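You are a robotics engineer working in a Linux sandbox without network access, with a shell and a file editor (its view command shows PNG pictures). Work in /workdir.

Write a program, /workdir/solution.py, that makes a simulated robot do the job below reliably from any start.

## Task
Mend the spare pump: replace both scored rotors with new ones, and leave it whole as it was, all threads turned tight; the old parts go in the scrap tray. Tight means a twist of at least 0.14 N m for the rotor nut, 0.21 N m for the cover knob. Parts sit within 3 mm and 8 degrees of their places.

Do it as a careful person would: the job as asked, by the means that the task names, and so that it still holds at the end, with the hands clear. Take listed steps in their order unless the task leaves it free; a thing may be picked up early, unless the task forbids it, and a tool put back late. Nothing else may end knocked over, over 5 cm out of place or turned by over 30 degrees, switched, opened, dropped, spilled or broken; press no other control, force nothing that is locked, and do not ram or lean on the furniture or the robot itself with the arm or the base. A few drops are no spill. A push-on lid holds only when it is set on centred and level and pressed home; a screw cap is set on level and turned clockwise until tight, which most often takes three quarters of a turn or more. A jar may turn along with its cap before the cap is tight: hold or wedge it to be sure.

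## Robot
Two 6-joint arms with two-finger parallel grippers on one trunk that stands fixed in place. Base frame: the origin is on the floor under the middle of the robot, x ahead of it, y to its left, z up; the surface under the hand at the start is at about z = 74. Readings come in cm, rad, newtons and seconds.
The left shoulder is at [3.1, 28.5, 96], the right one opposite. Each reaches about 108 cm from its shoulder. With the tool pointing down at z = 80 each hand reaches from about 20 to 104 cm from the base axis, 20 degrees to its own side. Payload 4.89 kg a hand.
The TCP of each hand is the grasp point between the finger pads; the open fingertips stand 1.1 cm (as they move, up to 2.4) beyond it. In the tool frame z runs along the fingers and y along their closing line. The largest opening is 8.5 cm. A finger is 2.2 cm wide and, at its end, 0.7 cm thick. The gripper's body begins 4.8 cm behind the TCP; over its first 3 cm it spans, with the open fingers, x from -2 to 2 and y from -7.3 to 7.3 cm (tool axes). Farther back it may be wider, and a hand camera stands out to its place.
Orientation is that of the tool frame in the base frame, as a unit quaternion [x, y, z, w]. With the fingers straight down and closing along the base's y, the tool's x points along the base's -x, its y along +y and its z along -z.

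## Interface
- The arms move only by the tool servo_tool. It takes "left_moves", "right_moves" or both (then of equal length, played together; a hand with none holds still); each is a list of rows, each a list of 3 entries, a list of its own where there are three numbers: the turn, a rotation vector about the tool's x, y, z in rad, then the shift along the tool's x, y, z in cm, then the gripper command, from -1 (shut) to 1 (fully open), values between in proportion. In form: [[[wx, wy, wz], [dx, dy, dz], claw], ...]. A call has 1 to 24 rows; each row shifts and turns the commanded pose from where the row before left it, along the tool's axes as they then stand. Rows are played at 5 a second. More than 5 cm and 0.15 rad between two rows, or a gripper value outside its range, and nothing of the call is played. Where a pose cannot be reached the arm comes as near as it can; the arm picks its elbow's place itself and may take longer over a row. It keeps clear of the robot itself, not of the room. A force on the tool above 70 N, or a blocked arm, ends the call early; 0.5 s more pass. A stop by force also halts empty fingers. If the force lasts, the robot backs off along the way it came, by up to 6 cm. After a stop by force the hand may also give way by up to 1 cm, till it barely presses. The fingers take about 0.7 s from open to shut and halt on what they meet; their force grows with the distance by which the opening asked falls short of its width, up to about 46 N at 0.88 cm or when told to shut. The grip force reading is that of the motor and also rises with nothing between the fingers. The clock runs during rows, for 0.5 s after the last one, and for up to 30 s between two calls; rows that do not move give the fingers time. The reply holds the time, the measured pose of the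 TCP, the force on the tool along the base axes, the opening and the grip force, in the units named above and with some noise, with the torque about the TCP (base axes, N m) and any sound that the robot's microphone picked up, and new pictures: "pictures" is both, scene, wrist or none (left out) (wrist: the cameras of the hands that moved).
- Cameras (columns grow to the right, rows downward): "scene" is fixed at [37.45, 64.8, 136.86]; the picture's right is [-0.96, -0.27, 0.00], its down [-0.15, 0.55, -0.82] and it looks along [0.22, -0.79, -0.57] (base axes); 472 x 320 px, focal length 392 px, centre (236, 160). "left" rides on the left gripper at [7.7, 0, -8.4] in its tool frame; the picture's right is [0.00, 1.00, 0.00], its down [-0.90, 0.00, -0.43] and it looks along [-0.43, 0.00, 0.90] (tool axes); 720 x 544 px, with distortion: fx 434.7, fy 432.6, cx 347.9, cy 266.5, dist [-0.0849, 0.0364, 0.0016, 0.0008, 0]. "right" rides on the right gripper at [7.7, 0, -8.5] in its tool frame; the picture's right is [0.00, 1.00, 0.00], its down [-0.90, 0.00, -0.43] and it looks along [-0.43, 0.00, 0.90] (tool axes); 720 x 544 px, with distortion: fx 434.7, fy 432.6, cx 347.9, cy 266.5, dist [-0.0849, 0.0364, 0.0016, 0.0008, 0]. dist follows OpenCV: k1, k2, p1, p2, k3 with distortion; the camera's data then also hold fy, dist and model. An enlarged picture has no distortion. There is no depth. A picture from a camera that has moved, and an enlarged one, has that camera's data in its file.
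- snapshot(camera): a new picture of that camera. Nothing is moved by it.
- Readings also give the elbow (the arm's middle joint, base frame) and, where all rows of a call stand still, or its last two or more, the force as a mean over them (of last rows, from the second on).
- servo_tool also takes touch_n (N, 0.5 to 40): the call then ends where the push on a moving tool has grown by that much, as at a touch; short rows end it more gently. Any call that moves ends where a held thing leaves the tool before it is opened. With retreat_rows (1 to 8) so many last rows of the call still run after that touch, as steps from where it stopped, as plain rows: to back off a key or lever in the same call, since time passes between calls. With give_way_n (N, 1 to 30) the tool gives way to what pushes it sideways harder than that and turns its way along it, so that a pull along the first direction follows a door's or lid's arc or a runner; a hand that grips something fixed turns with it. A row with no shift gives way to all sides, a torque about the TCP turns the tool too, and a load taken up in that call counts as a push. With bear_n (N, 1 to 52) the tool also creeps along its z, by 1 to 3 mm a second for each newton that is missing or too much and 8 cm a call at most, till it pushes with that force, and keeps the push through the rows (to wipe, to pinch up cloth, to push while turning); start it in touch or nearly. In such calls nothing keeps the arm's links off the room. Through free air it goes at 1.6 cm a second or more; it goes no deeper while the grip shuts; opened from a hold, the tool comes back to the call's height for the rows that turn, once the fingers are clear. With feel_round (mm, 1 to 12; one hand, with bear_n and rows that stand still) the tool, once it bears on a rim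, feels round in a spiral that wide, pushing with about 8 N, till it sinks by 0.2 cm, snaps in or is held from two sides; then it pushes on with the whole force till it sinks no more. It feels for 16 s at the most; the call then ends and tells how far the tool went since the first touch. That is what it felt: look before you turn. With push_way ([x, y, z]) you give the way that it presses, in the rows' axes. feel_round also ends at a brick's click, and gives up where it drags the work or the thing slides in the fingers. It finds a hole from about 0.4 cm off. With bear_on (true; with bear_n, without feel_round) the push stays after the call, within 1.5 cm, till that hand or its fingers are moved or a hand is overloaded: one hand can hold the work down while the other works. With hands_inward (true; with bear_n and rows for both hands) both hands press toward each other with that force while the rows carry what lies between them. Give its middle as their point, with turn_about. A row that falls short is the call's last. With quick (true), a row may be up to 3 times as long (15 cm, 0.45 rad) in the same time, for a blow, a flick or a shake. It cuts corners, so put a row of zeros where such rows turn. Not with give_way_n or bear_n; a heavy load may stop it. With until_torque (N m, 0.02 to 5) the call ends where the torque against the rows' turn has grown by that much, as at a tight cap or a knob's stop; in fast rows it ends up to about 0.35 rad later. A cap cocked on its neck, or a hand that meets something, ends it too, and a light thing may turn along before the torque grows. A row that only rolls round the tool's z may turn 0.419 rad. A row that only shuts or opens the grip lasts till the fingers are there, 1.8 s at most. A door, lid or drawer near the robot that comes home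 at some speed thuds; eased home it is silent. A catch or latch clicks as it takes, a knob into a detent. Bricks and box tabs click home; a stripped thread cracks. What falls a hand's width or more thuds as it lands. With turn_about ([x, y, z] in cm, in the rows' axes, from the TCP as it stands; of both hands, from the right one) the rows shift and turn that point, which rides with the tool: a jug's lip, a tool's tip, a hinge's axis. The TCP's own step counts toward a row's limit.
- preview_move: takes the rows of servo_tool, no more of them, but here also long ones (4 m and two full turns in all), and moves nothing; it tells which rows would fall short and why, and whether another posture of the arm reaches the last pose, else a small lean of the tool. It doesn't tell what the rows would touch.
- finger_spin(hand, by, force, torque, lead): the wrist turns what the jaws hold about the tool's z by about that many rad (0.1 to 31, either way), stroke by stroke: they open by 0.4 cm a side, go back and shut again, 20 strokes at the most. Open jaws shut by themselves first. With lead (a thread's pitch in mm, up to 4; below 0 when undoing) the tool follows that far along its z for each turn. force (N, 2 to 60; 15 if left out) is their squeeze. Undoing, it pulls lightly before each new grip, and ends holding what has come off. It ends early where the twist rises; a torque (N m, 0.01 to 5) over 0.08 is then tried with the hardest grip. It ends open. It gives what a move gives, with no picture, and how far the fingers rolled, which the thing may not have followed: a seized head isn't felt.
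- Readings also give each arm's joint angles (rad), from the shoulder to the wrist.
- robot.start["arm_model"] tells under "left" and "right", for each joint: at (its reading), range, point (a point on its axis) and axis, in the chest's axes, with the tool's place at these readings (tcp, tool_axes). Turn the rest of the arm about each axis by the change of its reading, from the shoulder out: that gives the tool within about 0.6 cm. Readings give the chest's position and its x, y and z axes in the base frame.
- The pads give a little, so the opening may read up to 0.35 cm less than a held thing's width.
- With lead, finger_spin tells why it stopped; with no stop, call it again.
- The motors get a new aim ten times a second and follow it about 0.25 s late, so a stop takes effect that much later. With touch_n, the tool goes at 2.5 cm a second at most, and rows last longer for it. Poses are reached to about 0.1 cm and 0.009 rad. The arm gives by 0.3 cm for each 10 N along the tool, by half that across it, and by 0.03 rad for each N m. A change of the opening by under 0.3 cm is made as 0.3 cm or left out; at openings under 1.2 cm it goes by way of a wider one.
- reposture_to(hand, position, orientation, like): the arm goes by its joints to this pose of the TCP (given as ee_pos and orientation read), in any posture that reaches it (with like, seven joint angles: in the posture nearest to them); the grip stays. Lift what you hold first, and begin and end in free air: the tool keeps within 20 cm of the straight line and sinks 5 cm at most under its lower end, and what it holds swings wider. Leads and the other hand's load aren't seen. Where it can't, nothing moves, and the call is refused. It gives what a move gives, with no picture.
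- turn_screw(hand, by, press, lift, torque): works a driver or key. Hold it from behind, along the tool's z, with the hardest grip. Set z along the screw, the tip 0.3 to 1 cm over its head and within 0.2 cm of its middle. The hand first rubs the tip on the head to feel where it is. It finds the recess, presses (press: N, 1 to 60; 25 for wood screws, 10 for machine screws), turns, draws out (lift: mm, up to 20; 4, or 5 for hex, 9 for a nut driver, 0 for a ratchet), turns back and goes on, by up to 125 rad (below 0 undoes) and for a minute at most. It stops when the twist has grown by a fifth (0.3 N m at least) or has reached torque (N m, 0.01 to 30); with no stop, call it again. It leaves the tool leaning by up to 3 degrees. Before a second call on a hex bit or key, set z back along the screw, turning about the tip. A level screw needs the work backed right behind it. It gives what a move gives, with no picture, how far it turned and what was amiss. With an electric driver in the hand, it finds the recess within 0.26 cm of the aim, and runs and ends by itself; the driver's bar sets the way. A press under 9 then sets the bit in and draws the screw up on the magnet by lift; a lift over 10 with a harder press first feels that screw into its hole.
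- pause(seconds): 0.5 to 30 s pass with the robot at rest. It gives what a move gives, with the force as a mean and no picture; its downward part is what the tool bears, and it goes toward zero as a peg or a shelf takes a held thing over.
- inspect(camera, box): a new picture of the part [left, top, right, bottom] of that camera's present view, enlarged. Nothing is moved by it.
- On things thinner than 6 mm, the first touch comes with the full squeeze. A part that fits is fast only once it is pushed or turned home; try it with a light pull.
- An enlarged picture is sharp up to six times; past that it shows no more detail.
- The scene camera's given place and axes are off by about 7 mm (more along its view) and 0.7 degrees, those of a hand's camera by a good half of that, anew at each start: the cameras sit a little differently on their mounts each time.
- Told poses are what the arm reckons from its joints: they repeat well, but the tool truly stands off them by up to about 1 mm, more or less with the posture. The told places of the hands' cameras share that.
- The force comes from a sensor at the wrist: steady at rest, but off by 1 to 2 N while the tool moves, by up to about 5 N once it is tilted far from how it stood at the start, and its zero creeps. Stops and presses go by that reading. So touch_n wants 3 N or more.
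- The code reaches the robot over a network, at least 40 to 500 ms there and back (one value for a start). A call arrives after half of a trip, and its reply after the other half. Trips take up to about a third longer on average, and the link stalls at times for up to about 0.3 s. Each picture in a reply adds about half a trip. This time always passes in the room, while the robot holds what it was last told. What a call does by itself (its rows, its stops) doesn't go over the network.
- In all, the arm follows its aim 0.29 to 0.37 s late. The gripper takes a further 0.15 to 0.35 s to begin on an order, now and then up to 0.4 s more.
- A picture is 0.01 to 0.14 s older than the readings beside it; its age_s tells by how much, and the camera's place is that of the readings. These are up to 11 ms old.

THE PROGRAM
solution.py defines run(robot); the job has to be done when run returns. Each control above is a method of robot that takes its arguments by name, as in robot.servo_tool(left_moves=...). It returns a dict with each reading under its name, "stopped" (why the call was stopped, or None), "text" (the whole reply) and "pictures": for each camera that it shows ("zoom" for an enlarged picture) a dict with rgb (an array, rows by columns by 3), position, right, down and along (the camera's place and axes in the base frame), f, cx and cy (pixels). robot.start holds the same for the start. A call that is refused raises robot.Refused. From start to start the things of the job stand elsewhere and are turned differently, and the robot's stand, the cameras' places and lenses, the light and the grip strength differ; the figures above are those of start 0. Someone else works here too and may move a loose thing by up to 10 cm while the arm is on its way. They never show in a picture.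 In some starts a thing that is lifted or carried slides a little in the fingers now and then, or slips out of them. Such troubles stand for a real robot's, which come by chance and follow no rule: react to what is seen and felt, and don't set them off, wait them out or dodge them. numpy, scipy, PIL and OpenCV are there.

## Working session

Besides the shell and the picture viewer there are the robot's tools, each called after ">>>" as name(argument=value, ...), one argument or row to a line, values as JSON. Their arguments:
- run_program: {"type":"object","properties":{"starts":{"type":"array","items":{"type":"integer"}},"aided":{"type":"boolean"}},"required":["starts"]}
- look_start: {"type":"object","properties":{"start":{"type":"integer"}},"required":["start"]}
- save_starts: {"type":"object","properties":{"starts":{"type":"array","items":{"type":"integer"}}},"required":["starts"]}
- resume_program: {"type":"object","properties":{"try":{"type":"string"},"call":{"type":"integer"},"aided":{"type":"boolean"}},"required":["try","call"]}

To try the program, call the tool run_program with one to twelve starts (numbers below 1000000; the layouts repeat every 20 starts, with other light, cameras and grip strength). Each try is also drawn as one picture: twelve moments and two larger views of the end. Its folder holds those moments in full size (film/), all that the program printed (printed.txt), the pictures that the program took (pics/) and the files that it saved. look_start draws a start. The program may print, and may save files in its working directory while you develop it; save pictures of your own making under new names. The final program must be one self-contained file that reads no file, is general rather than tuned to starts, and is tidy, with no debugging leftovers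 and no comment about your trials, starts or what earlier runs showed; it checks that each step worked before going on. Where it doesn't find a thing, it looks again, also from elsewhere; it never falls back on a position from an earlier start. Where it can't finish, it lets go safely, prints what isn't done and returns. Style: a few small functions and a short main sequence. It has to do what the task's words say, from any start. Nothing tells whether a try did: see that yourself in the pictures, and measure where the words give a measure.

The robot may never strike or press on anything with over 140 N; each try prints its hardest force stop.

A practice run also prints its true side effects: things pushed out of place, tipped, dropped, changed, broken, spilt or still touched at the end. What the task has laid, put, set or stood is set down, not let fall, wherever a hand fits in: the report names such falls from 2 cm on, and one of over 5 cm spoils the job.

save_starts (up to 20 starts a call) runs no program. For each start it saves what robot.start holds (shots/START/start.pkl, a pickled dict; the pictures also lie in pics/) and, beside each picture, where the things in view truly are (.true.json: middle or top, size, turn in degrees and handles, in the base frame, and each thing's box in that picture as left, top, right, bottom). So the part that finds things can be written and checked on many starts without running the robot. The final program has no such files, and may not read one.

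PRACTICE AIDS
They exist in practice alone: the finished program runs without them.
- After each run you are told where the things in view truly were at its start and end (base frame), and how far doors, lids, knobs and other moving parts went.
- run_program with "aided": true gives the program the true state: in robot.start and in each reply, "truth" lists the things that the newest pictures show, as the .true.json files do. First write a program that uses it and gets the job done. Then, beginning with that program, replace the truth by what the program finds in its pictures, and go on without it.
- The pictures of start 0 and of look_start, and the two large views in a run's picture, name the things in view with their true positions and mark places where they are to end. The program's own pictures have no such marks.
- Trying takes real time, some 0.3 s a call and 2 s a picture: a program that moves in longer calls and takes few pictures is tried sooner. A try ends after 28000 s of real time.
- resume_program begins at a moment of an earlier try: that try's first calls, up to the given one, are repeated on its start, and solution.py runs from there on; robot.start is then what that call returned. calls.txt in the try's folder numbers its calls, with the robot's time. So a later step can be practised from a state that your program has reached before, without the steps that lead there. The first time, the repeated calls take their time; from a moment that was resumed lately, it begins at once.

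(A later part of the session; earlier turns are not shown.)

```bash
cd /workdir && wc -l prog.py && sed -n 1,420p prog.py
```

```text
991 prog.py
"""Mends the spare pump: opens it, swaps both rotors and closes it again.

Lengths are in cm. A pose is a 4 x 4 matrix. A part's own frame lies in the middle of its foot, with y the line
along which the jaws best close on it; the pump's lies on the table under its middle, with x toward the left stud.
"""
from contextlib import suppress
from dataclasses import dataclass
from itertools import combinations, groupby, product

import cv2
import numpy as np
from numpy.linalg import inv, norm
from scipy.optimize import least_squares, minimize
from scipy.spatial.transform import Rotation

TABLE = 74.0                 # the table's height, until a hand has measured it
CRUISE = 19.5                # height of the TCP over the table at which an empty hand clears everything
STUD, SHAFT = 6.8, 2.25      # distances from the pump's middle
STROKE = 5.8                 # the turn that a wrist makes in one go
PLAY = 1.5                   # how much wider than a part the jaws open
LEANS = -0.96, 0.62          # how far a hand can lean close to the table
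LIKELY, SURE = 0.42, 0.55    # matches of a part's outline with pictures
LEVEL, FREE = np.eye(6)[[0, 1, 5]], np.eye(6)
AROUND = np.arange(24) * np.pi / 12


class Mishap(Exception):
    """Something went wrong that another go may mend."""


# ---------------------------------------------------------------- poses and shapes

def frame(at=(0, 0, 0), turn=(0, 0, 0)):
    pose = np.eye(4)
    pose[:3, :3], pose[:3, 3] = Rotation.from_rotvec(turn).as_matrix(), at
    return pose


def tool(at, yaw=0.0, lean=0.0):
    """Fingers down. At yaw 0 they close along y and the camera is on the robot's side; lean lowers it."""
    return frame(at, (0, 0, yaw)) @ frame(turn=(0, np.pi - lean, 0))


def carried(pose, points):
    return np.asarray(points) @ pose[:3, :3].T + pose[:3, 3]


def turned(pose, turn, about=(0, 0, 0)):
    pivot = carried(pose, about)
    return frame(pivot, turn) @ frame(-pivot) @ pose


def raised(pose, by):
    return frame((0, 0, by)) @ pose


def rotvec(pose):
    return Rotation.from_matrix(pose[:3, :3]).as_rotvec()


def yaw_of(pose):
    return np.arctan2(-pose[0, 1], pose[1, 1])


def tilt_of(pose):
    return np.arccos(np.clip(pose[2, 2], -1, 1))


def apart(a, b):
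    return norm(a[:2, 3] - b[:2, 3])


def wrap(angle, period=2 * np.pi):
    return (angle + period / 2) % period - period / 2


def unit(vectors):
    return vectors / (norm(vectors, axis=-1, keepdims=True) + 1e-9)


def straight(start, goal, step):
    shift, turn = goal[:3, 3] - start[:3, 3], rotvec(goal @ inv(start))
    count = int(max(norm(shift) / step, norm(turn) / 0.14)) + 2
    return [frame(t * shift) @ turned(start, t * turn) for t in np.linspace(0, 1, count)]


def oblong(x, y, corner):
    return [(i * (x - corner), j * (y - corner), corner) for i in (-1, 1) for j in (-1, 1)]


def silhouette(size, pixels):
    return cv2.fillConvexPoly(np.zeros(size, np.uint8), cv2.convexHull(np.int32(np.round(pixels))), 1)


class Prism:
    """The hull of some circles (x, y, radius), from one height to another: solid, or a hole."""

    def __init__(self, circles, low, high, solid=True):
        angles = np.radians(np.arange(0, 360, 10))
        points = np.vstack([np.c_[x + r * np.cos(angles), y + r * np.sin(angles)] for x, y, r in circles])
        corners = cv2.convexHull(points.astype(np.float32))[:, 0]
        sides = np.roll(corners, -1, 0) - corners
        ends = np.r_[0, np.cumsum(norm(sides, axis=1))]
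        spots = np.arange(0.05, ends[-1], max(0.15, ends[-1] / 120))
        side = np.searchsorted(ends, spots) - 1
        self.step, self.along = spots[1] - spots[0], unit(sides)[side]
        self.rim = corners[side] + self.along * (spots - ends[side])[:, None]
        outward = unit(sides) @ [[0, -1], [1, 0]]
        self.normals = np.r_[np.insert(outward, 2, 0, 1), [[0, 0, 1], [0, 0, -1]]]
        self.bounds = np.r_[(outward * corners).sum(1), high, -low] - 0.02
        self.points = np.vstack([np.insert(self.rim, 2, z, 1) for z in (low, high)])
        self.low, self.high, self.solid = low, high, solid

    def edges(self, eye):
        """Points on both rims and on the flanks' outline, with the way that the edge runs at each."""
        sight = self.rim - eye[:2]
        facing = sight[:, 0] * self.along[:, 1] > sight[:, 1] * self.along[:, 0]
        flanks = [(x, y, z) for x, y in self.rim[(facing != np.roll(facing, 1)) & self.solid]
                  for z in np.arange(self.low + 0.1, self.high, self.step)]
        ways = np.r_[np.insert(np.r_[self.along, self.along], 2, 0, 1), np.tile([0, 0, 1], (len(flanks), 1))]
        return np.r_[self.points, np.reshape(flanks, (-1, 3))], ways * self.step

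    def hides(self, points, eye):
        rate = (eye - points) @ self.normals.T + 1e-9
        crossing = (self.bounds - points @ self.normals.T) / rate
        return np.where(rate < 0, crossing, 0).max(1) < np.where(rate > 0, crossing, 1).min(1)


@dataclass(eq=False)
class Kind:
    name: str
    colour: str
    shape: list
    tilts: tuple = (0,)      # in which it can lie on a table
    width: float = 0         # where it is gripped,
    ledge: float = 0         # and the height under which the fingertips must not go
    pitch: float = 0         # of its thread; the parts that have one are round
    tight: float = 0         # N m
    bare: tuple = ()         # pieces of its shape that have another colour

    def __post_init__(self):
        self.points = np.vstack([prism.points for prism in self.shape])
        self.top = self.points[:, 2].max()
        self.middle = np.array([0, 0, self.top / 2])
        self.size = norm(self.points - self.middle, axis=1).max()
        self.reach = 1 + 0.4 * self.size
        self.rests = [frame(turn=(0, 0, yaw)) @ frame(turn=(0, tilt, 0)) for tilt in self.tilts for yaw in
                      np.radians(np.arange(0, 360 if 0 < tilt < np.pi else 1 if self.pitch else 180, 7.5))]

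    def outline(self, eye):
        points, ways = map(np.vstack, zip(*(prism.edges(eye) for prism in self.shape)))
        seen = ~np.any([prism.hides(points, eye) for prism in self.shape if prism.solid], 0)
        return points[seen], ways[seen]

    def bottom(self, pose):
        return carried(pose, self.points)[:, 2].min()

    def resting(self, at, turn):
        """The pose with this turn in which the part's middle is over a point and its lowest spot level with it."""
        pose = turn @ frame(-self.middle)
        return raised(frame(at) @ pose, -self.bottom(pose))


PLATE = [(x, 0, 4.3) for x in (SHAFT, -SHAFT)] + [(x, 0, 1.1) for x in (STUD, -STUD)]
LOBES = [Prism([(0, 1.57, 1.55)], 0, 2.4), Prism([(0, -1.57, 1.55)], 0, 2.4), Prism([(0, 0, 1.25)], 0, 2.4),
         Prism([(0, 0, 1.25)], 2.4, 3.6), Prism(oblong(0.45, 0.6, 0.01), 0, 3.6, False)]
OLD = Kind("scored rotor", "brown", LOBES, (0, np.pi / 2, np.pi), 2.5, 2.4)
NEW = Kind("new rotor", "steel", LOBES, (0, np.pi / 2, np.pi), 2.5, 2.4)
STEM = Prism([(0, 0, 0.8)], 0, 3)
KNOB = Kind("cover knob", "black", [Prism([(0, 0, 1.44)], 3, 4.5), STEM, Prism([(0, 0, 0.44)], 0, 4.5, False)],
            (0, 1.36, np.pi), 2.9, 2.9, 0.125, 0.21, (STEM,))
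NUT = Kind("rotor nut", "brass", [Prism([(0, 0, 1.09)], 0, 1.3), Prism([(0, 0, 0.44)], 0, 1.3, False)],
           (0, np.pi / 2), 2.2, 0.05, 0.1, 0.14)
UPENDED = frame((0, 0, NUT.top), (0, np.pi, 0))   # a nut looks much the same that way up, but its thread won't catch
COVER = Kind("cover", "steel", [Prism(PLATE, 0, 0.5), Prism(oblong(4.05, 1.9, 0.5), 0.5, 2.95)]
             + [Prism([(x, 0, 0.53)], 0, 0.5, False) for x in (STUD, -STUD)], (0,), 3.8, 0.8)
TRAY = Kind("scrap tray", "red", [Prism(oblong(7.5, 8.5, 1), 0, 3), Prism(oblong(6.9, 7.9, 0.6), 0.4, 3, False)])
PUMP = Kind("pump", "steel", [Prism(oblong(9, 5.5, 0.1), 0, 0.4), Prism(oblong(7, 4.5, 0.1), 0, 4.3),
                              Prism(PLATE, 4.3, 7.8), Prism(oblong(1.3, 6.7, 0.1), 5.3, 7.8)]
            + [Prism([(x, 0, 3.2)], 5.3, 7.8, False) for x in (SHAFT, -SHAFT)]
            + [Prism([(x, 0, 0.4)], 5.3, 10) for x in (STUD, SHAFT, -SHAFT, -STUD)])


@dataclass(eq=False)
class Part:
    kind: Kind
    seat: np.ndarray = None  # its place, in the pump's frame
    pose: np.ndarray = None  # where it was last seen or put
    seated: bool = False     # known to be in its place
    misses: tuple = ()       # grasps that have failed since it was last held


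class Relief:
    """The height of whatever stands at each spot of the table."""
    CELL = 0.2
    SPOTS = np.dstack(np.meshgrid(np.arange(30, 111, CELL), np.arange(-55, 55, CELL)))

    def __init__(self, ground, parts=()):
        self.heights, self.widened = np.float32(ground + 0 * self.SPOTS[..., 0]), {}
        for part in parts:
            for prism in (prism for prism in part.kind.shape if prism.solid or prism.low):
                points = carried(part.pose, prism.points)
                inside = silhouette(self.heights.shape, self.cells(points)) > 0
                self.heights[inside] = self.heights[inside].clip(points[:, 2].max()) if prism.solid else points[0, 2]
        self.points = np.dstack([self.SPOTS, self.heights])

    def cells(self, points):
        return np.int32((points[:, :2] - self.SPOTS[0, 0]) / self.CELL + 0.5).clip(0, np.r_[self.heights.T.shape] - 1)

    def depth(self, points, margin):
        """How far the deepest of some points lies under the top of what is within a margin round it."""
        if margin not in self.widened:
            disc = cv2.getStructuringElement(cv2.MORPH_ELLIPSE, (2 * round(margin / self.CELL) + 1,) * 2)
            self.widened[margin] = cv2.dilate(self.heights, disc)
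        return (self.widened[margin].T[*self.cells(points).T] - points[:, 2]).max()


# ---------------------------------------------------------------- seeing

def edge_strength(slopes, way):
    """From 0 to 1: how plainly an edge runs this way."""
    x, y = way[..., 0], way[..., 1]
    across = slopes[..., 0] * y * y - 2 * slopes[..., 1] * x * y + slopes[..., 2] * x * x
    lengthwise = slopes[..., 0] + slopes[..., 2] - across
    excess = (np.sqrt(across.clip(0)) - np.sqrt(lengthwise.clip(0))).clip(0)
    return excess / (excess + 0.03)


class View:
    """A hand camera's picture: its colours, its edges and where it was taken from."""

    def __init__(self, picture, pose):
        self.lens = np.array([[picture["f"], 0, picture["cx"]], [0, picture["fy"], picture["cy"]], [0, 0, 1]])
        self.pose, self.grained = pose, {}
        rgb = cv2.undistort(np.float32(picture["rgb"]), self.lens, np.array(picture["dist"]))
        dy, dx = np.gradient(cv2.GaussianBlur(np.log(rgb + 30), None, 1.0), axis=(0, 1))
        self.slopes = np.dstack([(dx * dx).mean(2), (dx * dy).mean(2), (dy * dy).mean(2)])
        r, g, b = np.log(cv2.GaussianBlur(rgb, None, 1.5) + 10).transpose(2, 0, 1)
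        rosy, yellow, light = (tone - np.median(tone[b - r > 0.3]) for tone in (r - g, g - b, (r + g + b) / 3))
        blue, warm = rosy + yellow < 0.3, rosy + yellow > 0.8
        self.colours = dict(table=blue, black=~warm & (light < np.where(blue, -0.7, -0.1)),
                            steel=~blue & ~warm & (light > -0.1), red=rosy > 0.8,
                            brass=(rosy < 0.8) & (yellow > 0.85), brown=warm & (rosy < 0.8) & (yellow < 0.85))

    def project(self, points):
        rays = carried(inv(self.pose), points) @ self.lens.T
        return rays[..., :2] / rays[..., 2:].clip(0.1)

    def gap(self, kind, pose, other):
        """How many pixels lie between two poses of a part."""
        return norm(self.project(carried(pose, kind.middle)) - self.project(carried(other, kind.middle)))

    def shows(self, colour, points):
        return cv2.remap(np.uint8(self.colours[colour]), np.float32(self.project(points)), None, cv2.INTER_NEAREST) > 0

    def shares(self, kind, pose):
        """How much of a part's colour there is within its outline, and how much round it."""
        mask = np.uint8(self.colours[kind.colour])
        pieces = {one: silhouette(mask.shape, self.project(carried(pose, one.points))) for one in kind.shape}
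        whole = np.max(list(pieces.values()), 0)
        inside, around = whole - sum(pieces[one] for one in kind.bare), cv2.dilate(whole, np.ones((21, 21))) - whole
        return cv2.mean(mask, inside)[0], cv2.mean(mask, around)[0]

    def edge_maps(self, grain):
        """Coarse maps of the edges, one for each of twelve ways."""
        if grain not in self.grained:
            maps = (edge_strength(self.slopes, np.float32([np.cos(a), np.sin(a)])) for a in AROUND[:12])
            maps = (cv2.dilate(one, np.ones((grain, grain)))[::grain, ::grain] for one in maps)
            self.grained[grain] = np.uint8([255 * cv2.GaussianBlur(one, None, 1.2) for one in maps])
        return self.grained[grain]

    def outline(self, kind, pose):
        return kind.outline(carried(inv(pose), self.pose[:3, 3]))

    def trace(self, pose, outline):
        """The pixels of an outline, the way that it runs at each, and their shares of its length."""
        pixels = self.project(carried(pose, outline[0]))
        ways = self.project(carried(pose, outline[0] + outline[1])) - pixels
        return pixels, unit(ways), norm(ways, axis=1) / (norm(ways, axis=1).sum() + 1e-9)

    def match(self, pose, outline):
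        pixels, ways, shares = self.trace(pose, outline)
        return edge_strength(cv2.remap(self.slopes, np.float32([pixels]), None, cv2.INTER_CUBIC)[0], ways) @ shares

    def votes(self, kind, guesses, shifts, slack):
        """For each guess, a rough match after each of the shifts."""
        middle = carried(guesses[0], kind.middle)
        grain = max(1, int(slack / 1.5 * self.lens[0, 0] / norm(middle - self.pose[:3, 3])))
        steps = np.int32(np.round((self.project(middle + shifts) - self.project(middle)) / grain)).clip(-60, 60)
        n = np.abs(steps).max()
        maps = np.pad(self.edge_maps(grain), ((0, 0), (2 * n, 2 * n), (2 * n, 2 * n)))
        for pose in guesses:
            pixels, ways, shares = self.trace(pose, self.outline(kind, pose))
            bins = np.int32(np.round(np.arctan2(ways[:, 1], ways[:, 0]) * 12 / np.pi)) % 12
            corners = np.int32(np.round(pixels / grain + n)).clip(0, np.r_[maps.shape[:0:-1]] - 2 * n - 1)
            windows = np.lib.stride_tricks.sliding_window_view(maps, (2 * n + 1,) * 2, (1, 2))
            yield np.tensordot(np.float32(shares), windows[bins, corners[:, 1], corners[:, 0]], 1).T[*(steps + n).T]


def slide(views, kind, guesses, reach, slack, axes):
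    """Shifts each guess, by up to reach, to where its outline fits the pictures best; the best come first."""
    span = np.linspace(-reach, reach, 2 * int(1.5 * reach / slack) + 1)
    shifts = np.stack(np.meshgrid(span, span, span[::2] if axes is FREE else 0), -1).reshape(-1, 3)
    tallies = map(sum, zip(*(view.votes(kind, guesses, shifts, slack) for view in views)))
    found = [(votes.max(), frame(shifts[votes.argmax()]) @ pose) for votes, pose in zip(tallies, guesses)]
    return [pose for _, pose in sorted(found, key=lambda one: -one[0])]


def refine(views, kind, pose, axes):
    """The best match near a pose, and its pose."""
    outlines = [view.outline(kind, pose) for view in views]

    def moved(amounts):
        shift, turn = np.split(amounts @ axes, 2)
        return frame(shift) @ turned(pose, turn / kind.size, kind.middle)

    def mismatch(amounts):
        pose = moved(amounts)
        return 0.01 * amounts @ amounts - np.mean([view.match(pose, one) for view, one in zip(views, outlines)])

    first = 0.06 * np.eye(len(axes) + 1, len(axes), -1)
    best = minimize(mismatch, first[0], method="Nelder-Mead", options=dict(initial_simplex=first, xatol=0.002))
    return -best.fun, moved(best.x)


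def fit(views, kind, guesses, reach, axes=LEVEL):
    """The match and pose of a part that lies about as one of the guesses has it."""
    nudges = np.unique(np.array(list(product((-1, 0, 1), repeat=3))) * axes.sum(0)[3:], axis=0)
    for turn in (0.13, 0.065, 0.025) if axes is FREE else (0.06, 0.02):
        guesses = slide(views, kind, guesses, reach, turn * kind.size, axes)[:len(axes) ** 2 // 2]
        guesses = [turned(pose, 0.7 * turn * nudge, kind.middle) for pose in guesses for nudge in nudges]
        reach = 2 * turn * kind.size
    guesses = slide(views, kind, guesses, reach, 0.01 * kind.size, axes)[:3]
    return max((refine(views, kind, pose, axes) for pose in guesses), key=lambda one: one[0])


def patches(views, kind, relief):
    """Spots of the relief over which most pictures show a patch of a part's colour and about its size."""
    mask = np.uint8(np.mean([view.shows(kind.colour, relief.points + kind.middle) for view in views], 0) > 0.5)
    mask = cv2.morphologyEx(mask, cv2.MORPH_OPEN, np.ones((3, 3)))
    if len(views) > 1:
        tile = int(1.5 * kind.reach / relief.CELL)
        mask[::tile] = mask[:, ::tile] = 0
    _, _, boxes, middles = cv2.connectedComponentsWithStats(mask)
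    return [relief.points[round(row), round(column)] for (column, row), area in zip(middles, boxes[:, -1])
            if 0.15 < area * (relief.CELL / kind.size) ** 2 < 5]


def tumbles(kind):
    """Turns in which a part may lie against other things."""
    turns = (frame(turn=turn) for turn in Rotation.random(4000, 1).as_rotvec())
    return [turn for turn in turns if len(kind.tilts) > 1 or tilt_of(turn) < 1.3][:300 if kind.pitch else 1500]


def recognise(views, kind, spots, twins):
    """The best match of a part at one of these spots, and its pose; it takes several views to see it askew."""
    rounds, axes = ([kind.rests, tumbles(kind)], FREE) if len(views) > 1 else ([kind.rests], LEVEL)
    best = LIKELY, None
    for turns, spot in product(rounds, spots):
        match, pose = fit(views, kind, [kind.resting(spot, turn) for turn in turns], kind.reach, axes)
        inside, around = np.median([view.shares(kind, pose) for view in views], 0)
        if axes is FREE:
            match -= 0.15 * max(0, around - 0.25) + (kind.bottom(pose) < TABLE - 0.7)
        else:
            match -= (around > 0.25) + 0.2 * (tilt_of(pose) > 0.1) * (inside < 0.65)
        taken = any(all(view.gap(kind, pose, twin) < 25 for view in views) for twin in twins)
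        if match > best[0] and inside > min(0.4, 1 - match) and not taken:
            best = match, pose
        if best[0] > SURE and axes is FREE:
            break
    return best


def settled(part, pose, table):
    """The pose as seen, but the same way round as before, and upright and on the table where it is nearly so."""
    kind = part.kind
    if kind is NUT and pose[:3, 2] @ part.pose[:3, 2] < 0:
        pose = pose @ UPENDED
    if kind is COVER and pose[:3, 0] @ part.pose[:3, 0] < 0:
        pose = pose @ frame(turn=(0, 0, np.pi))
    if tilt_of(pose) < 0.08:
        pose = frame(carried(pose, kind.middle), (0, 0, yaw_of(pose))) @ frame(-kind.middle)
    height = kind.bottom(pose) - table
    return raised(pose, -height) if height < 0.22 else pose


# ---------------------------------------------------------------- moving

def fingertips(opening):
    """How far the fingers stand out beyond the TCP."""
    return 2.4 - (opening / 2 - 0.65) ** 2 / 10


def hand_points(opening):
    """Points on the outside of the fingers, the gripper, the camera and the wrist, in the tool's frame."""
    half, tip = opening / 2, fingertips(opening)
    corners = np.array([(1.1, half, tip), (1.1, half + 0.7, tip), (1.1, half + 1.3, -0.5), (1.5, half / 2 + 3.7, -3),
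                        (2, half / 4 + 6, -5), (2, 3, -4.8), (4, 3, -10), (4.5, 2, -17), (5, 2, -24)])
    flank = np.r_[corners, (corners[1:] + corners[:-1]) / 2]
    camera = [(x, y, z) for x, z in ((5.5, -6.5), (9.5, -7.5)) for y in (-2.2, 0, 2.2)]
    return np.vstack([flank * (i, j, 1) for i in (-1, 0, 1) for j in (-1, 1)] + camera)


class Hand:
    SCATTER = np.diag([0.05] * 3 + [0.003] * 3) ** 2   # of the measured pose round the commanded one

    def __init__(self, robot, side):
        self.robot, self.side, self.reply = robot, side, robot.start
        self.sign = 1 if side == "left" else -1
        self.shoulder = np.add(robot.start["chest position"], robot.start["arm_model"][side]["point"][0])
        self.aim, self.opening = self.pose, 8.5        # as commanded,
        self.doubt = self.SCATTER                      # and how well that pose is known
        camera = [robot.start["pictures"][side][name] for name in ("right", "down", "along", "position")]
        self.mount = inv(self.pose) @ np.r_[np.transpose(camera), [[0, 0, 0, 1]]]   # the camera in the tool's frame
        self.pump = frame((0, 0, TABLE))               # the pump's pose as this arm reckons it
        self.part = self.hold = None                   # what it carries, and its pose in the tool's frame

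    def read(self, name):
        return np.array(self.reply[f"{self.side}_{name}"])
```

```bash
cd /workdir && sed -n 420,760p prog.py
```

```text
    @property
    def pose(self):
        return frame(self.read("ee_pos"), Rotation.from_quat(self.read("orientation")).as_rotvec())

    @property
    def table(self):
        return self.pump[2, 3]

    def heading(self, pose):
        """The yaw at which the wrist is in the middle of its range, with the tool at this place."""
        x, y, _ = pose[:3, 3] - self.shoulder
        return np.arctan2(y, x) + self.sign * np.arctan2(13.5, np.hypot(x, y))

    def wrist(self, pose):
        return wrap(yaw_of(pose) - self.heading(pose))

    def over(self, pose):
        return raised(pose, max(0, self.table + CRUISE - pose[2, 3]))

    def stretch(self, pose):
        """Above 0 where the arm can't get over a pose of the tool."""
        wrist = carried(self.over(pose), (0, 0, -24.2))
        return max(norm(wrist - self.shoulder) - 91, -self.sign * wrist[1] - 20)

    def lookout(self, point):
        """The pose straight over a point, or as near to that as the arm gets."""
        pose = tool((*point[:2], self.table))
        while self.stretch(pose) > 0:
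            pose = frame(unit((self.shoulder - pose[:3, 3]) * (1, 1, 0))) @ pose
        return pose

    def load(self):
        """Points on the hand and on what it holds, in the tool's frame."""
        return np.r_[hand_points(self.read("finger_gap")), carried(self.hold, self.part.kind.points)]

    def row(self, pose):
        step = inv(self.aim) @ pose
        turn, shift = rotvec(step).round(4), step[:3, 3].round(2)
        if abs(turn[2]) > 0.149:
            turn[:2] = shift[:2] = 0
        drift = np.block([[np.eye(3), np.cross(np.eye(3), self.aim[:3, :3] @ shift).T], [np.eye(3, 6, 3)]])
        self.aim, self.doubt = self.aim @ frame(shift, turn), drift @ self.doubt @ drift.T
        return [turn.tolist(), shift.tolist(), float(self.opening / 4.25 - 1)]

    def play(self, poses, **options):
        """Moves through the poses; tells whether it got to the last."""
        for first in range(0, len(poses), 24):
            start, rows = self.aim, [self.row(pose) for pose in poses[first:first + 24]]
            self.reply = self.robot.servo_tool(**{f"{self.side}_moves": rows}, **options)
            why = self.reply["stopped"] or ("out of reach" if "out of reach" in self.reply["text"] else "")
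            if "as was asked" in why:
                way = unit(self.aim[:3, 3] - start[:3, 3])
                self.aim = frame(way * (way @ (self.pose - self.aim)[:3, 3])) @ self.aim
                self.doubt = self.doubt + self.SCATTER
            elif why or "bear_n" in options:
                self.aim, self.doubt = self.pose, 100 * self.SCATTER
            if self.part and ("left the tool" in why or self.read("finger_gap") < 1.5):
                lost, self.part = self.part, None
                lost.pose = self.pose @ self.hold
                raise Mishap(f"the {lost.kind.name} slipped out of the fingers")
            if why and not options:
                raise Mishap(f"the {self.side} arm was stopped: {why}")
            if why:
                return False
        return True

    def line(self, start, goal, step):
        """Poses from one to another; a wide turn is made first, upright and the way round that the wrist can."""
        roll, upright = self.wrist(goal) - self.wrist(start), tool(start[:3, 3], yaw_of(start))
        if abs(roll) < 0.6:
            return straight(start, goal, step)
        rolls = [turned(upright, (0, 0, by)) for by in np.linspace(0, roll, int(abs(roll) / 0.41) + 2)]
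        return straight(start, upright, step) + rolls[1:-1] + straight(rolls[-1], goal, step)

    def go(self, *goals, step=4.5):
        """Moves through free air, and corrects the aim by where the hand ends up (a Kalman step)."""
        lines = [self.line(*ends, step)[1:] for ends in zip((self.aim,) + goals, goals)]
        self.play(sum(lines, []) + [goals[-1]])
        gain = self.doubt @ inv(self.doubt + self.SCATTER)
        shift, turn = np.split(gain @ np.r_[(self.pose - self.aim)[:3, 3], rotvec(self.pose @ inv(self.aim))], 2)
        self.aim, self.doubt = frame(shift) @ turned(self.aim, turn), self.doubt - gain @ self.doubt + self.SCATTER / 99

    def fly(self, goal):
        """Goes up, then across to a pose, or to over it if it is low."""
        self.go(self.over(self.aim), self.over(goal))

    def lower(self, goal, force, before=0.0, beyond=0.0):
        """Comes down to a pose till it touches, gently from before it to beyond it; gives the height left over it."""
        if self.aim[2, 3] > goal[2, 3] + 6:
            self.go(raised(goal, 5))
        near = raised(goal, min(before, self.aim[2, 3] - goal[2, 3]))
        self.play(straight(self.aim, near, 0.5)[1:] + straight(near, raised(goal, -beyond), 0.18)[1:], touch_n=force)
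        return self.pose[2, 3] - goal[2, 3]

    def jaws(self, opening):
        self.opening = min(8.5, opening)
        self.play([self.aim])
        return self.read("finger_gap")

    def let_go(self):
        """Opens and draws back upward."""
        self.part = None
        self.jaws(self.read("finger_gap") + PLAY)
        self.go(raised(self.aim, 3), self.over(raised(self.aim, 3)), step=3)

    def look(self, pose=None):
        if pose is not None:
            self.opening = 8.5
            self.fly(pose)
        return View(self.robot.snapshot(camera=self.side)["pictures"][self.side], self.pose @ self.mount)


# ---------------------------------------------------------------- the bench

class Bench:
    """Both hands and what is known of the things on the table."""

    def __init__(self, robot):
        self.hands = [Hand(robot, "left"), Hand(robot, "right")]
        self.knobs = [Part(KNOB, frame((x, 0, 8.3))) for x in (STUD, -STUD)]
        self.cover = Part(COVER, frame((0, 0, 7.8)))
        self.nuts = [Part(NUT, frame((x, 0, 8.9))) for x in (SHAFT, -SHAFT)]
        self.old = [Part(OLD, frame((x, 0, 5.3))) for x in (SHAFT, -SHAFT)]
        self.new, self.tray = [Part(NEW), Part(NEW)], Part(TRAY)
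        self.parts = [self.tray] + self.new + self.old + self.nuts + [self.cover] + self.knobs
        self.clutter = 0     # the height of all else on the table, which is taken to rise steeply from its edge

    def use(self, hand):
        """Sends the other hand out of this one's way."""
        for other in self.hands:
            if other is not hand and other.sign * other.aim[1, 3] < 34:
                other.fly(tool((52, other.sign * 36, TABLE + 30)))
        return hand

    def nearest(self, *poses):
        return min(self.hands, key=lambda hand: max(hand.stretch(tool(pose[:3, 3])) for pose in poses))

    def reaching(self, pose, hand):
        """This hand, unless only the other one gets there."""
        return self.use(hand if hand.stretch(tool(pose[:3, 3])) < 0 else self.nearest(pose))

    def others(self, but):
        return [part for part in self.parts if part is not but and part.pose is not None]

    def relief(self, hand, but=None):
        return Relief(hand.table + self.clutter, [Part(PUMP, pose=hand.pump)] + self.others(but))

    def survey(self, aside):
        return [self.use(hand).look(tool((x, hand.sign * (y + aside), TABLE + z), 0, lean)) for hand in self.hands
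                for x, y, z, lean in ((55, 16, 34, -0.35), (73, 21, 34, -0.35), (74, 4, 31, 0))]

    def spot(self, hand, views, part, hints=()):
        """The match and pose of a part in some pictures, taken together; hints are poses that it may have."""
        fixed = Relief(hand.table, [Part(PUMP, pose=hand.pump)] + [one for one in self.others(part) if one.seated])
        spots = patches(views, part.kind, self.relief(hand, part)) + patches(views, part.kind, fixed)
        spots = [at for at in np.unique(np.reshape(spots, (-1, 3)), axis=0) if at[2] < hand.table + 11]
        if hints:
            spots += [np.r_[carried(pose, part.kind.middle)[:2], part.kind.bottom(pose)] for pose in hints]
            spots += [] if part.seat is None else [(hand.pump @ part.seat)[:3, 3]]
            spots = sorted(spots, key=lambda spot: apart(frame(spot), hints[0]))[:12]
        return recognise(views, part.kind, spots, [one.pose for one in self.others(part) if one.kind is part.kind])

    def leads(self, views, part):
        """Where each of these pictures shows something like a part; the likeliest place comes first."""
        found = sorted((self.spot(self.hands[0], [view], part) for view in views), key=lambda one: -one[0])
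        return [pose for _, pose in found if pose is not None]

    def examine(self, hand, part, leads):
        """Looks at the first lead from above, and from three sides if that leaves doubt; adds what it sees to them."""
        views = [hand.look(hand.lookout(carried(leads[0], part.kind.middle)))]
        match, pose = self.spot(hand, views, part)
        if match > SURE and tilt_of(pose) < 0.1 and not part.misses:
            return match, pose
        hints = leads[:1] + ([] if pose is None else [pose])
        leads[:1] = hints
        return self.spot(hand, views + [hand.look(turned(hand.aim, (0, 0, by))) for by in (-1.6, 3.2)], part, hints)

    def find(self, hand, part):
        """Makes sure how a part lies; if it isn't plainly where it was, looks all over the table for the best match."""
        if part.seated:
            part.pose = self.use(hand).pump @ part.seat
            return
        tried, best = [], (LIKELY, None)
        for aside in ([] if part.pose is None else [None]) + [0, 5, -4]:
            leads = [part.pose] if aside is None else self.leads(self.survey(aside), part)
            while leads and best[0] <= SURE:
                if all(apart(leads[0], one) > 5 for one in tried):
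                    hand, tried = self.reaching(leads[0], hand), tried + leads[:1]
                    best = max(best, self.examine(hand, part, leads), key=lambda one: one[0])
                leads.pop(0)
            if best[0] > (SURE if aside is None else LIKELY):
                part.pose = settled(part, best[1], hand.table)
                return
        raise Mishap(f"the {part.kind.name} isn't to be seen")

    def free_spot(self, part, hands, room):
        """A clear place on the table near the pump, not behind it, which these hands can reach."""
        relief, pump = self.relief(hands[0], part), hands[0].pump[:3, 3]
        clear = cv2.distanceTransform(np.uint8(relief.heights < pump[2] + 0.2), cv2.DIST_L2, 5).ravel() * relief.CELL
        spots, wished = relief.points.reshape(-1, 3), pump + (-12, 7 * sum(hand.sign for hand in hands), 0)
        cost = (norm(spots - wished, axis=1) + 20 * (room - clear).clip(0)
                + 5 * (spots[:, 0] - pump[0]).clip(0) + 2 * (48 - spots[:, 0]).clip(0))
        return next(at for at in spots[np.argsort(cost)] if all(hand.stretch(tool(at)) < -3 for hand in hands))


def find_pump(views):
    """The pump's rough pose: where two black patches lie as far apart as the studs and look like its knobs."""
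    found = []
    for view in views:
        knobs = [fit([view], KNOB, [frame(at)], 2.5) for at in patches([view], KNOB, Relief(TABLE + 8.3))]
        for (one, a), (other, b) in combinations(sorted(knobs, key=lambda knob: knob[1][1, 3]), 2):
            if min(one, other) > LIKELY and abs(apart(a, b) - 2 * STUD) < 1:
                x, y, _ = (b - a)[:3, 3]
                found.append((one + other, frame(np.r_[(a + b)[:2, 3] / 2, TABLE], (0, 0, np.arctan2(y, x)))))
    return max(found, key=lambda one: one[0])[1] if found else None


def calibrate(hand, pump):
    """Looks at the knobs from several sides and works out how the camera sits and where the pump is."""
    seats, top = [frame((hand.sign * x, 0, 8.3)) for x in (STUD, -STUD)], (0, 0, KNOB.top)
    both = hand.look(tool(pump[:3, 3] + (-1, 0, 23)))
    shots = [(both, seat) for seat in seats]
    for yaw, lean, away in (0, 0.5, 8), (-2, 0, 11), (-2, 0, 4), (0, 0, 4), (2, 0, 4), (2, 0, 11):
        hand.go(tool(carried(pump @ seats[0], top), yaw, lean) @ frame((0, 0, -away)))
        shots.append((hand.look(), seats[0]))
    told = {view: view.pose for view, _ in shots}

    def pump_at(x):
        return frame(x[6:9], (0, 0, x[9]))

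    def misses(x):
        for view, pose in told.items():
            view.pose = pose @ frame(x[:3], x[3:6])
        expected = [view.project(carried(pump_at(x) @ seat, top)) for view, seat in shots]
        return np.r_[np.ravel(expected) - np.ravel(seen), x[:3], 50 * x[3:6]]

    x = np.r_[np.zeros(6), pump[:3, 3], yaw_of(pump)]
    for reach in 2.5, 0.5, 0.2:
        seen = [view.project(carried(fit([view], KNOB, [pump_at(x) @ seat], reach)[1], top)) for view, seat in shots]
        x = least_squares(misses, x, loss="soft_l1").x
        worst = np.abs(misses(x)[:-6]).max()
    if worst > 2.5:
        raise Mishap(f"the {hand.side} camera's views of the knobs don't agree")
    hand.mount, hand.pump = hand.mount @ frame(x[:3], x[3:6]), pump_at(x)


# ---------------------------------------------------------------- taking and putting

def grasp(part, yaw=0.0, lean=0.0):
    """The tool's pose for gripping a part as it lies, and the width that the jaws will find."""
    kind, tipped = part.kind, tilt_of(part.pose) > 0.8
    by_lobes = tipped and kind.shape is LOBES
    pose = tool(carried(part.pose, (0, 0, 1.5 if by_lobes else (kind.ledge + kind.top) / 2)), yaw, lean)
    width = np.ptp(carried(inv(pose) @ part.pose, kind.points)[:, 1]) if by_lobes else kind.width
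    floor = kind.bottom(part.pose) if tipped else carried(part.pose, (0, 0, kind.ledge))[2]
    pose = pose @ frame((0, 0, 0.8))
    pose = raised(pose, max(0, floor + 0.2 + 1.1 * abs(np.sin(lean)) - pose[2, 3]))
    return pose @ frame((0, 0, -fingertips(width))), width


def righting(kind, hold):
    """The lean that brings a held part nearest to upright, and the tilt that is left; scrap may lie anyhow."""
    lean = 0 if kind is OLD else np.arctan2(-hold[0, 2], -hold[2, 2])
    return np.clip(lean, *LEANS), abs(lean - np.clip(lean, *LEANS))


def awkwardness(hand, relief, pose, points):
    """How ill a pose suits the arm, and how close it brings these points of the tool to other things."""
    depths = np.clip([relief.depth(carried(pose, points), margin) for margin in (0.2, 0.8, 1.8)], 0, 1)
    wrist = abs(hand.wrist(pose))
    return depths @ (40, 5, 1.5) + 20 * max(0, hand.stretch(pose)) + 0.3 * wrist + 50 * max(0, wrist - 2.5)


def best_grasp(bench, hand, part):
    """The grasp that closes squarely on a part, has room, and lets it be stood upright."""
    kind, relief = part.kind, bench.relief(hand, part)
    any_side = kind.pitch or (kind.shape is LOBES and tilt_of(part.pose) < 0.8)
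    square = np.arctan2(part.pose[1, 2], part.pose[0, 2]) if any_side else yaw_of(part.pose)

    def cost(choice):
        pose, width = choice
        hold = inv(pose) @ part.pose
        skew = hold[1, 2] ** 2 + (0 if any_side else hold[1, 0] ** 2)
        again = sum(apart(pose, miss) < 3 and norm(rotvec(pose @ inv(miss))) < 0.2 for miss in part.misses)
        return (awkwardness(hand, relief, pose, hand_points(width + PLAY)) + 100 * skew + 30 * again
                + 20 * righting(kind, hold)[1] + 3 * (np.pi - tilt_of(pose)))

    return min((grasp(part, square + by, lean) for by in AROUND for lean in (*LEANS, -0.6, -0.3, 0, 0.3)), key=cost)


def grip(hand, part, pose, width):
    """Brings the open jaws round a part, centres them on it by a close look unless it is seated, and shuts them."""
    hand.opening, part.misses = min(8.5, width + PLAY), part.misses + (pose,)
    hand.fly(pose)
    if hand.lower(pose, 8) > 0.4:
        raise Mishap(f"something is in the way of the fingers at the {part.kind.name}")
    if not part.seated:
        match, seen = fit([hand.look()], part.kind, [part.pose], 1)
        if match < 0.3:
            raise Mishap(f"the {part.kind.name} isn't between the fingers")
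        hand.go(seen @ inv(part.pose) @ pose)
        part.pose = seen
    if abs(hand.jaws(0) - width) > 0.4:
        raise Mishap(f"the fingers missed the {part.kind.name}")
    part.misses = ()


def pick(bench, hand, part):
    """Takes hold of a part where it was last seen, and unscrews it if it is on its thread."""
    kind = part.kind
    if kind.pitch and apart(part.pose, hand.pump @ part.seat) < 0.5 and tilt_of(part.pose) < 0.2:
        unscrew(hand, part)
    else:
        grip(hand, part, *best_grasp(bench, hand, part))
    hold = inv(hand.pose) @ part.pose
    hand.part, hand.hold, part.seated = part, frame((0, -carried(hold, kind.middle)[1], 0)) @ hold, False


def carry(bench, hand, goal):
    """Takes the held part to over a pose of the tool, no higher than it must, and turns it away from the pump."""
    relief, points = bench.relief(hand, hand.part), hand.load()
    inward = apart(goal, hand.pump) < apart(hand.aim, hand.pump)
    route = hand.line(hand.aim, goal, 2.5) if inward else hand.line(goal, hand.aim, 2.5)[::-1]
    needs = [pose[2, 3] + relief.depth(carried(pose, points), 1.8) + 1.2 for pose in route]
    needs = np.ceil(np.maximum(needs[1:], needs[:-1]))
    levels = np.minimum(np.maximum.accumulate(needs), np.maximum.accumulate(needs[::-1])[::-1])
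    for level, leg in groupby(zip(levels, route[1:]), key=lambda one: one[0]):
        hand.go(raised(hand.aim, level - hand.aim[2, 3]), step=1.2)
        hand.play([raised(pose, level - pose[2, 3]) for _, pose in leg])
    hand.go(hand.aim)


def set_down(bench, hand, spots):
    """Sets the held part down, as upright as can be, on whichever of these spots leaves the hand most room."""
    part, relief, points = hand.part, bench.relief(hand, hand.part), hand.load()
    pose = tool((0, 0, 0), 0, righting(part.kind, hand.hold)[0])
    pose = frame(-np.r_[carried(pose @ hand.hold, part.kind.middle)[:2], carried(pose, points)[:, 2].min()]) @ pose
    goal = min((frame(spot, (0, 0, yaw_of(hand.aim) + by)) @ pose for spot in spots for by in AROUND),
               key=lambda goal: awkwardness(hand, relief, goal, points) + 4 * abs(goal[0, 2])
               + 0.4 * abs(hand.wrist(goal) - hand.wrist(hand.aim)))
```

```bash
cd /workdir && sed -n 760,1200p prog.py
```

```text
               + 0.4 * abs(hand.wrist(goal) - hand.wrist(hand.aim)))
    carry(bench, hand, goal)
    hand.lower(goal, 6, 0.6, 1.5)
    part.pose = hand.pose @ hand.hold
    hand.let_go()


def park(bench, hand, *takers):
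    """Sets the held part down on a free spot which some other hands reach too."""
    kind = hand.part.kind
    room = max(6, kind.size + 2) + 3 * abs(righting(kind, hand.hold)[0])
    set_down(bench, hand, [bench.free_spot(hand.part, [hand, *takers], room)])


def fetch(bench, hand, part):
    """Ends with a part held upright in this hand, wherever and however it lay."""
    for _ in range(8):
        bench.find(hand, part)
        taker = bench.reaching(part.pose, hand)
        pick(bench, taker, part)
        if taker is hand and (part.kind is OLD or hand.hold[2, 2] < -0.999):
            return
        park(bench, taker, hand)
    raise Mishap(f"the {part.kind.name} can't be stood upright")


# ---------------------------------------------------------------- threads

def wound(hand, part, way):
    """The grasp on a threaded part from which a whole stroke can be made, clockwise if way is 1."""
    return grasp(part, hand.heading(part.pose) + way * STROKE / 2)[0]


def stroke(hand, part, way, **options):
    """Grips and makes one stroke along the thread; tells whether it got to its end."""
    lead, hand.opening = part.kind.pitch / 2 / np.pi, 0
    part.pose = raised(part.pose, -way * STROKE * lead)
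    turns = np.linspace(0, way * STROKE, 16)
    return hand.play([hand.aim @ frame((0, 0, turn * lead), (0, 0, turn)) for turn in turns], **options)


def wind_back(hand, part, way):
    hand.opening = part.kind.width + 1
    hand.go(hand.aim, wound(hand, part, way))


def comes_off(hand):
    """Pulls lightly at the gripped part; tells whether it follows."""
    height = hand.pose[2, 3]
    hand.play([raised(hand.aim, 0.28)] * 2)
    return hand.pose[2, 3] - height > 0.17


def unscrew(hand, part):
    seat = hand.pump @ part.seat
    part.pose = raised(seat, np.clip(part.pose[2, 3] - seat[2, 3], 0, 1.6))
    grip(hand, part, wound(hand, part, -1), part.kind.width)
    for _ in range(12):
        stroke(hand, part, -1)
        if comes_off(hand):
            part.pose = raised(part.pose, 0.28)
            return
        wind_back(hand, part, -1)
    raise Mishap(f"the {part.kind.name} doesn't come off")


def tighten(hand, part):
    """Turns a part that has run down its thread on, slowly, till the twist stays well over what is asked."""
    wind_back(hand, part, 0.5)
    slack, twists = hand.read("ft_torque")[2], []
    hand.jaws(0)
    for _ in range(12):
        hand.play([hand.aim @ frame(turn=(0, 0, turn)) for turn in np.linspace(0.03, 0.24, 8)])
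        twists.append(hand.read("ft_torque")[2] - slack)
        if len(twists) > 3 and np.mean(twists[-3:]) > 1.6 * part.kind.tight:   # single readings chatter
            return
    if np.mean(twists[-6:]) < 1.15 * part.kind.tight:
        raise Mishap(f"the {part.kind.name} doesn't get tight")


def screw_on(hand, part, seat):
    """Runs the held part, which rests on its stud, down the thread and tightens it."""
    part.pose = raised(seat, 0.75)
    stroke(hand, part, 1, until_torque=0.1)
    if comes_off(hand):
        if part.kind is NUT:
            hand.hold = hand.hold @ UPENDED
        raise Mishap(f"the {part.kind.name}'s thread didn't catch")
    hand.part = None
    for strokes in range(2, 13):
        wind_back(hand, part, 1)
        if not stroke(hand, part, 1, until_torque=0.1):
            break
    if not 4 < strokes < 12:
        raise Mishap(f"the {part.kind.name} doesn't run down its thread as it should")
    part.pose = seat
    tighten(hand, part)


# ---------------------------------------------------------------- the steps

def get_bearings(bench, _):
    """Finds the pump, the new rotors, the tray and whatever else lies about."""
    for aside in 0, 5, -4:
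        views = bench.survey(aside)
        pump = find_pump(views)
        if pump is not None:
            break
    else:
        raise Mishap("the pump isn't to be seen")
    for hand in bench.hands[::-1]:
        calibrate(bench.use(hand), pump)
    for part in bench.knobs + [bench.cover] + bench.nuts + bench.old:
        part.pose, part.seated = hand.pump @ part.seat, True
    for part in [bench.tray] + bench.new:
        part.pose = next(iter(bench.leads(views, part)), None)
        if part.pose is None:
            bench.find(hand, part)
    known = cv2.dilate(np.uint8(bench.relief(hand).heights > hand.table + 0.2), np.ones((41, 41)))
    bare = np.any([view.shows("table", Relief(TABLE).points) for view in views], 0)
    free = cv2.morphologyEx(bare | known, cv2.MORPH_OPEN, np.ones((9, 9)))
    bench.clutter = 1.5 * Relief.CELL * cv2.distanceTransform(1 - free, cv2.DIST_L2, 5)


def take_off(bench, part):
    """Takes a part off the pump and sees that it has come to lie on the table."""
    hand = bench.nearest(bench.hands[0].pump @ part.seat)
    for _ in range(4):
        bench.find(hand, part)
        if part.kind.bottom(part.pose) < hand.table + 0.3 and (part.kind.pitch or tilt_of(part.pose) < 0.1):
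            return
        taker = bench.reaching(part.pose, hand)
        pick(bench, taker, part)
        park(bench, taker, hand)
    raise Mishap(f"the {part.kind.name} doesn't stay on the table")


def note_shafts(bench, _):
    """Reads off the old rotors how the shafts are turned."""
    hand = bench.use(bench.nearest(bench.tray.pose))
    for old, new in zip(bench.old, bench.new):
        seat = hand.pump @ old.seat
        match, seen = fit([hand.look(tool(seat[:3, 3]))], OLD, [seat @ turn for turn in OLD.rests[:24]], 0.3)
        if match < LIKELY:
            raise Mishap("a scored rotor isn't to be seen on its shaft")
        old.seat = new.seat = turned(old.seat, (0, 0, yaw_of(seen) - yaw_of(seat)))
        old.pose = hand.pump @ old.seat


def scrap(bench, part):
    """Lays an old rotor in the tray, unless it is seen to be there."""
    hand, tray = bench.nearest(bench.tray.pose), bench.tray
    for _ in range(4):
        bench.find(hand, tray)
        bench.find(hand, part)
        if (np.abs(carried(inv(tray.pose) @ part.pose, OLD.points)) < (7.4, 8.4, 5)).all():
            return
        fetch(bench, hand, part)
        set_down(bench, hand, [carried(tray.pose, (0, y, 0.4)) for y in (3.8, -3.8)])
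    raise Mishap("the scored rotor doesn't stay in the tray")


def put_on(bench, part):
    """Brings a part to its seat, feels that it goes home, and screws it tight if it has a thread."""
    kind, seat = part.kind, bench.hands[0].pump @ part.seat
    hand = bench.nearest(seat, part.pose) if kind is NEW else bench.nearest(seat)
    fetch(bench, hand, part)
    seat = hand.pump @ part.seat
    wrist = STROKE / 2 if kind.pitch else hand.wrist(seat @ inv(hand.hold))
    if kind is NEW or abs(wrist) > STROKE / 2:
        wrist = wrap(wrist, np.pi)
    goal = tool((0, 0, 0), hand.heading(seat) + wrist)
    goal = frame(seat[:3, 3] + (0, 0, 0.75 if kind.pitch else 0) - carried(goal, hand.hold[:3, 3])) @ goal
    carry(bench, hand, goal)
    if hand.lower(goal, 4, 1.3, 0.6) > 0.4:
        hand.play([hand.aim] * 5, bear_n=10, feel_round=4)
        if hand.pose[2, 3] > goal[2, 3] + 1:
            raise Mishap(f"the {kind.name} doesn't go on")
    if kind.pitch:
        screw_on(hand, part, seat)
    part.pose, part.seated = seat, True
    hand.let_go()


def hands_clear(bench, _):
    bench.use(None)


def draw_back(bench):
    """Sets down whatever is held and takes the hands up."""
    for hand in bench.hands:
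        if hand.part:
            park(bench, hand)
        elif hand.aim[2, 3] < hand.table + CRUISE - 1:
            hand.let_go()


def take_stock(bench, but):
    """Looks again at the loose things, since one may have been moved into the way."""
    for part in bench.others(but):
        if not part.seated:
            with suppress(Mishap):
                bench.find(bench.nearest(part.pose), part)


def persist(bench, step, part):
    """Tries a step till it works, each time from how things then are; tells whether it did."""
    for _ in range(10):
        try:
            draw_back(bench)
            if part and part.misses:
                take_stock(bench, part)
            step(bench, part)
            return True
        except (Mishap, bench.hands[0].robot.Refused) as mishap:
            print(f"Mishap: {mishap}.")
            if part:
                part.seated = False
    return False


def run(robot):
    bench = Bench(robot)
    scrapping = [(scrap, part) for part in bench.old]
    steps = [(get_bearings, None)] + [(take_off, part) for part in bench.knobs + [bench.cover] + bench.nuts]
    steps += [(note_shafts, None)] + scrapping
    steps += [(put_on, part) for part in bench.new + bench.nuts + [bench.cover] + bench.knobs] + scrapping
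    while steps and persist(bench, *steps[0]):
        steps.pop(0)
    persist(bench, hands_clear, None)
    for step, part in steps:
        print("Not done:", step.__name__.replace("_", " "), f"({part.kind.name})" if part else "")
```

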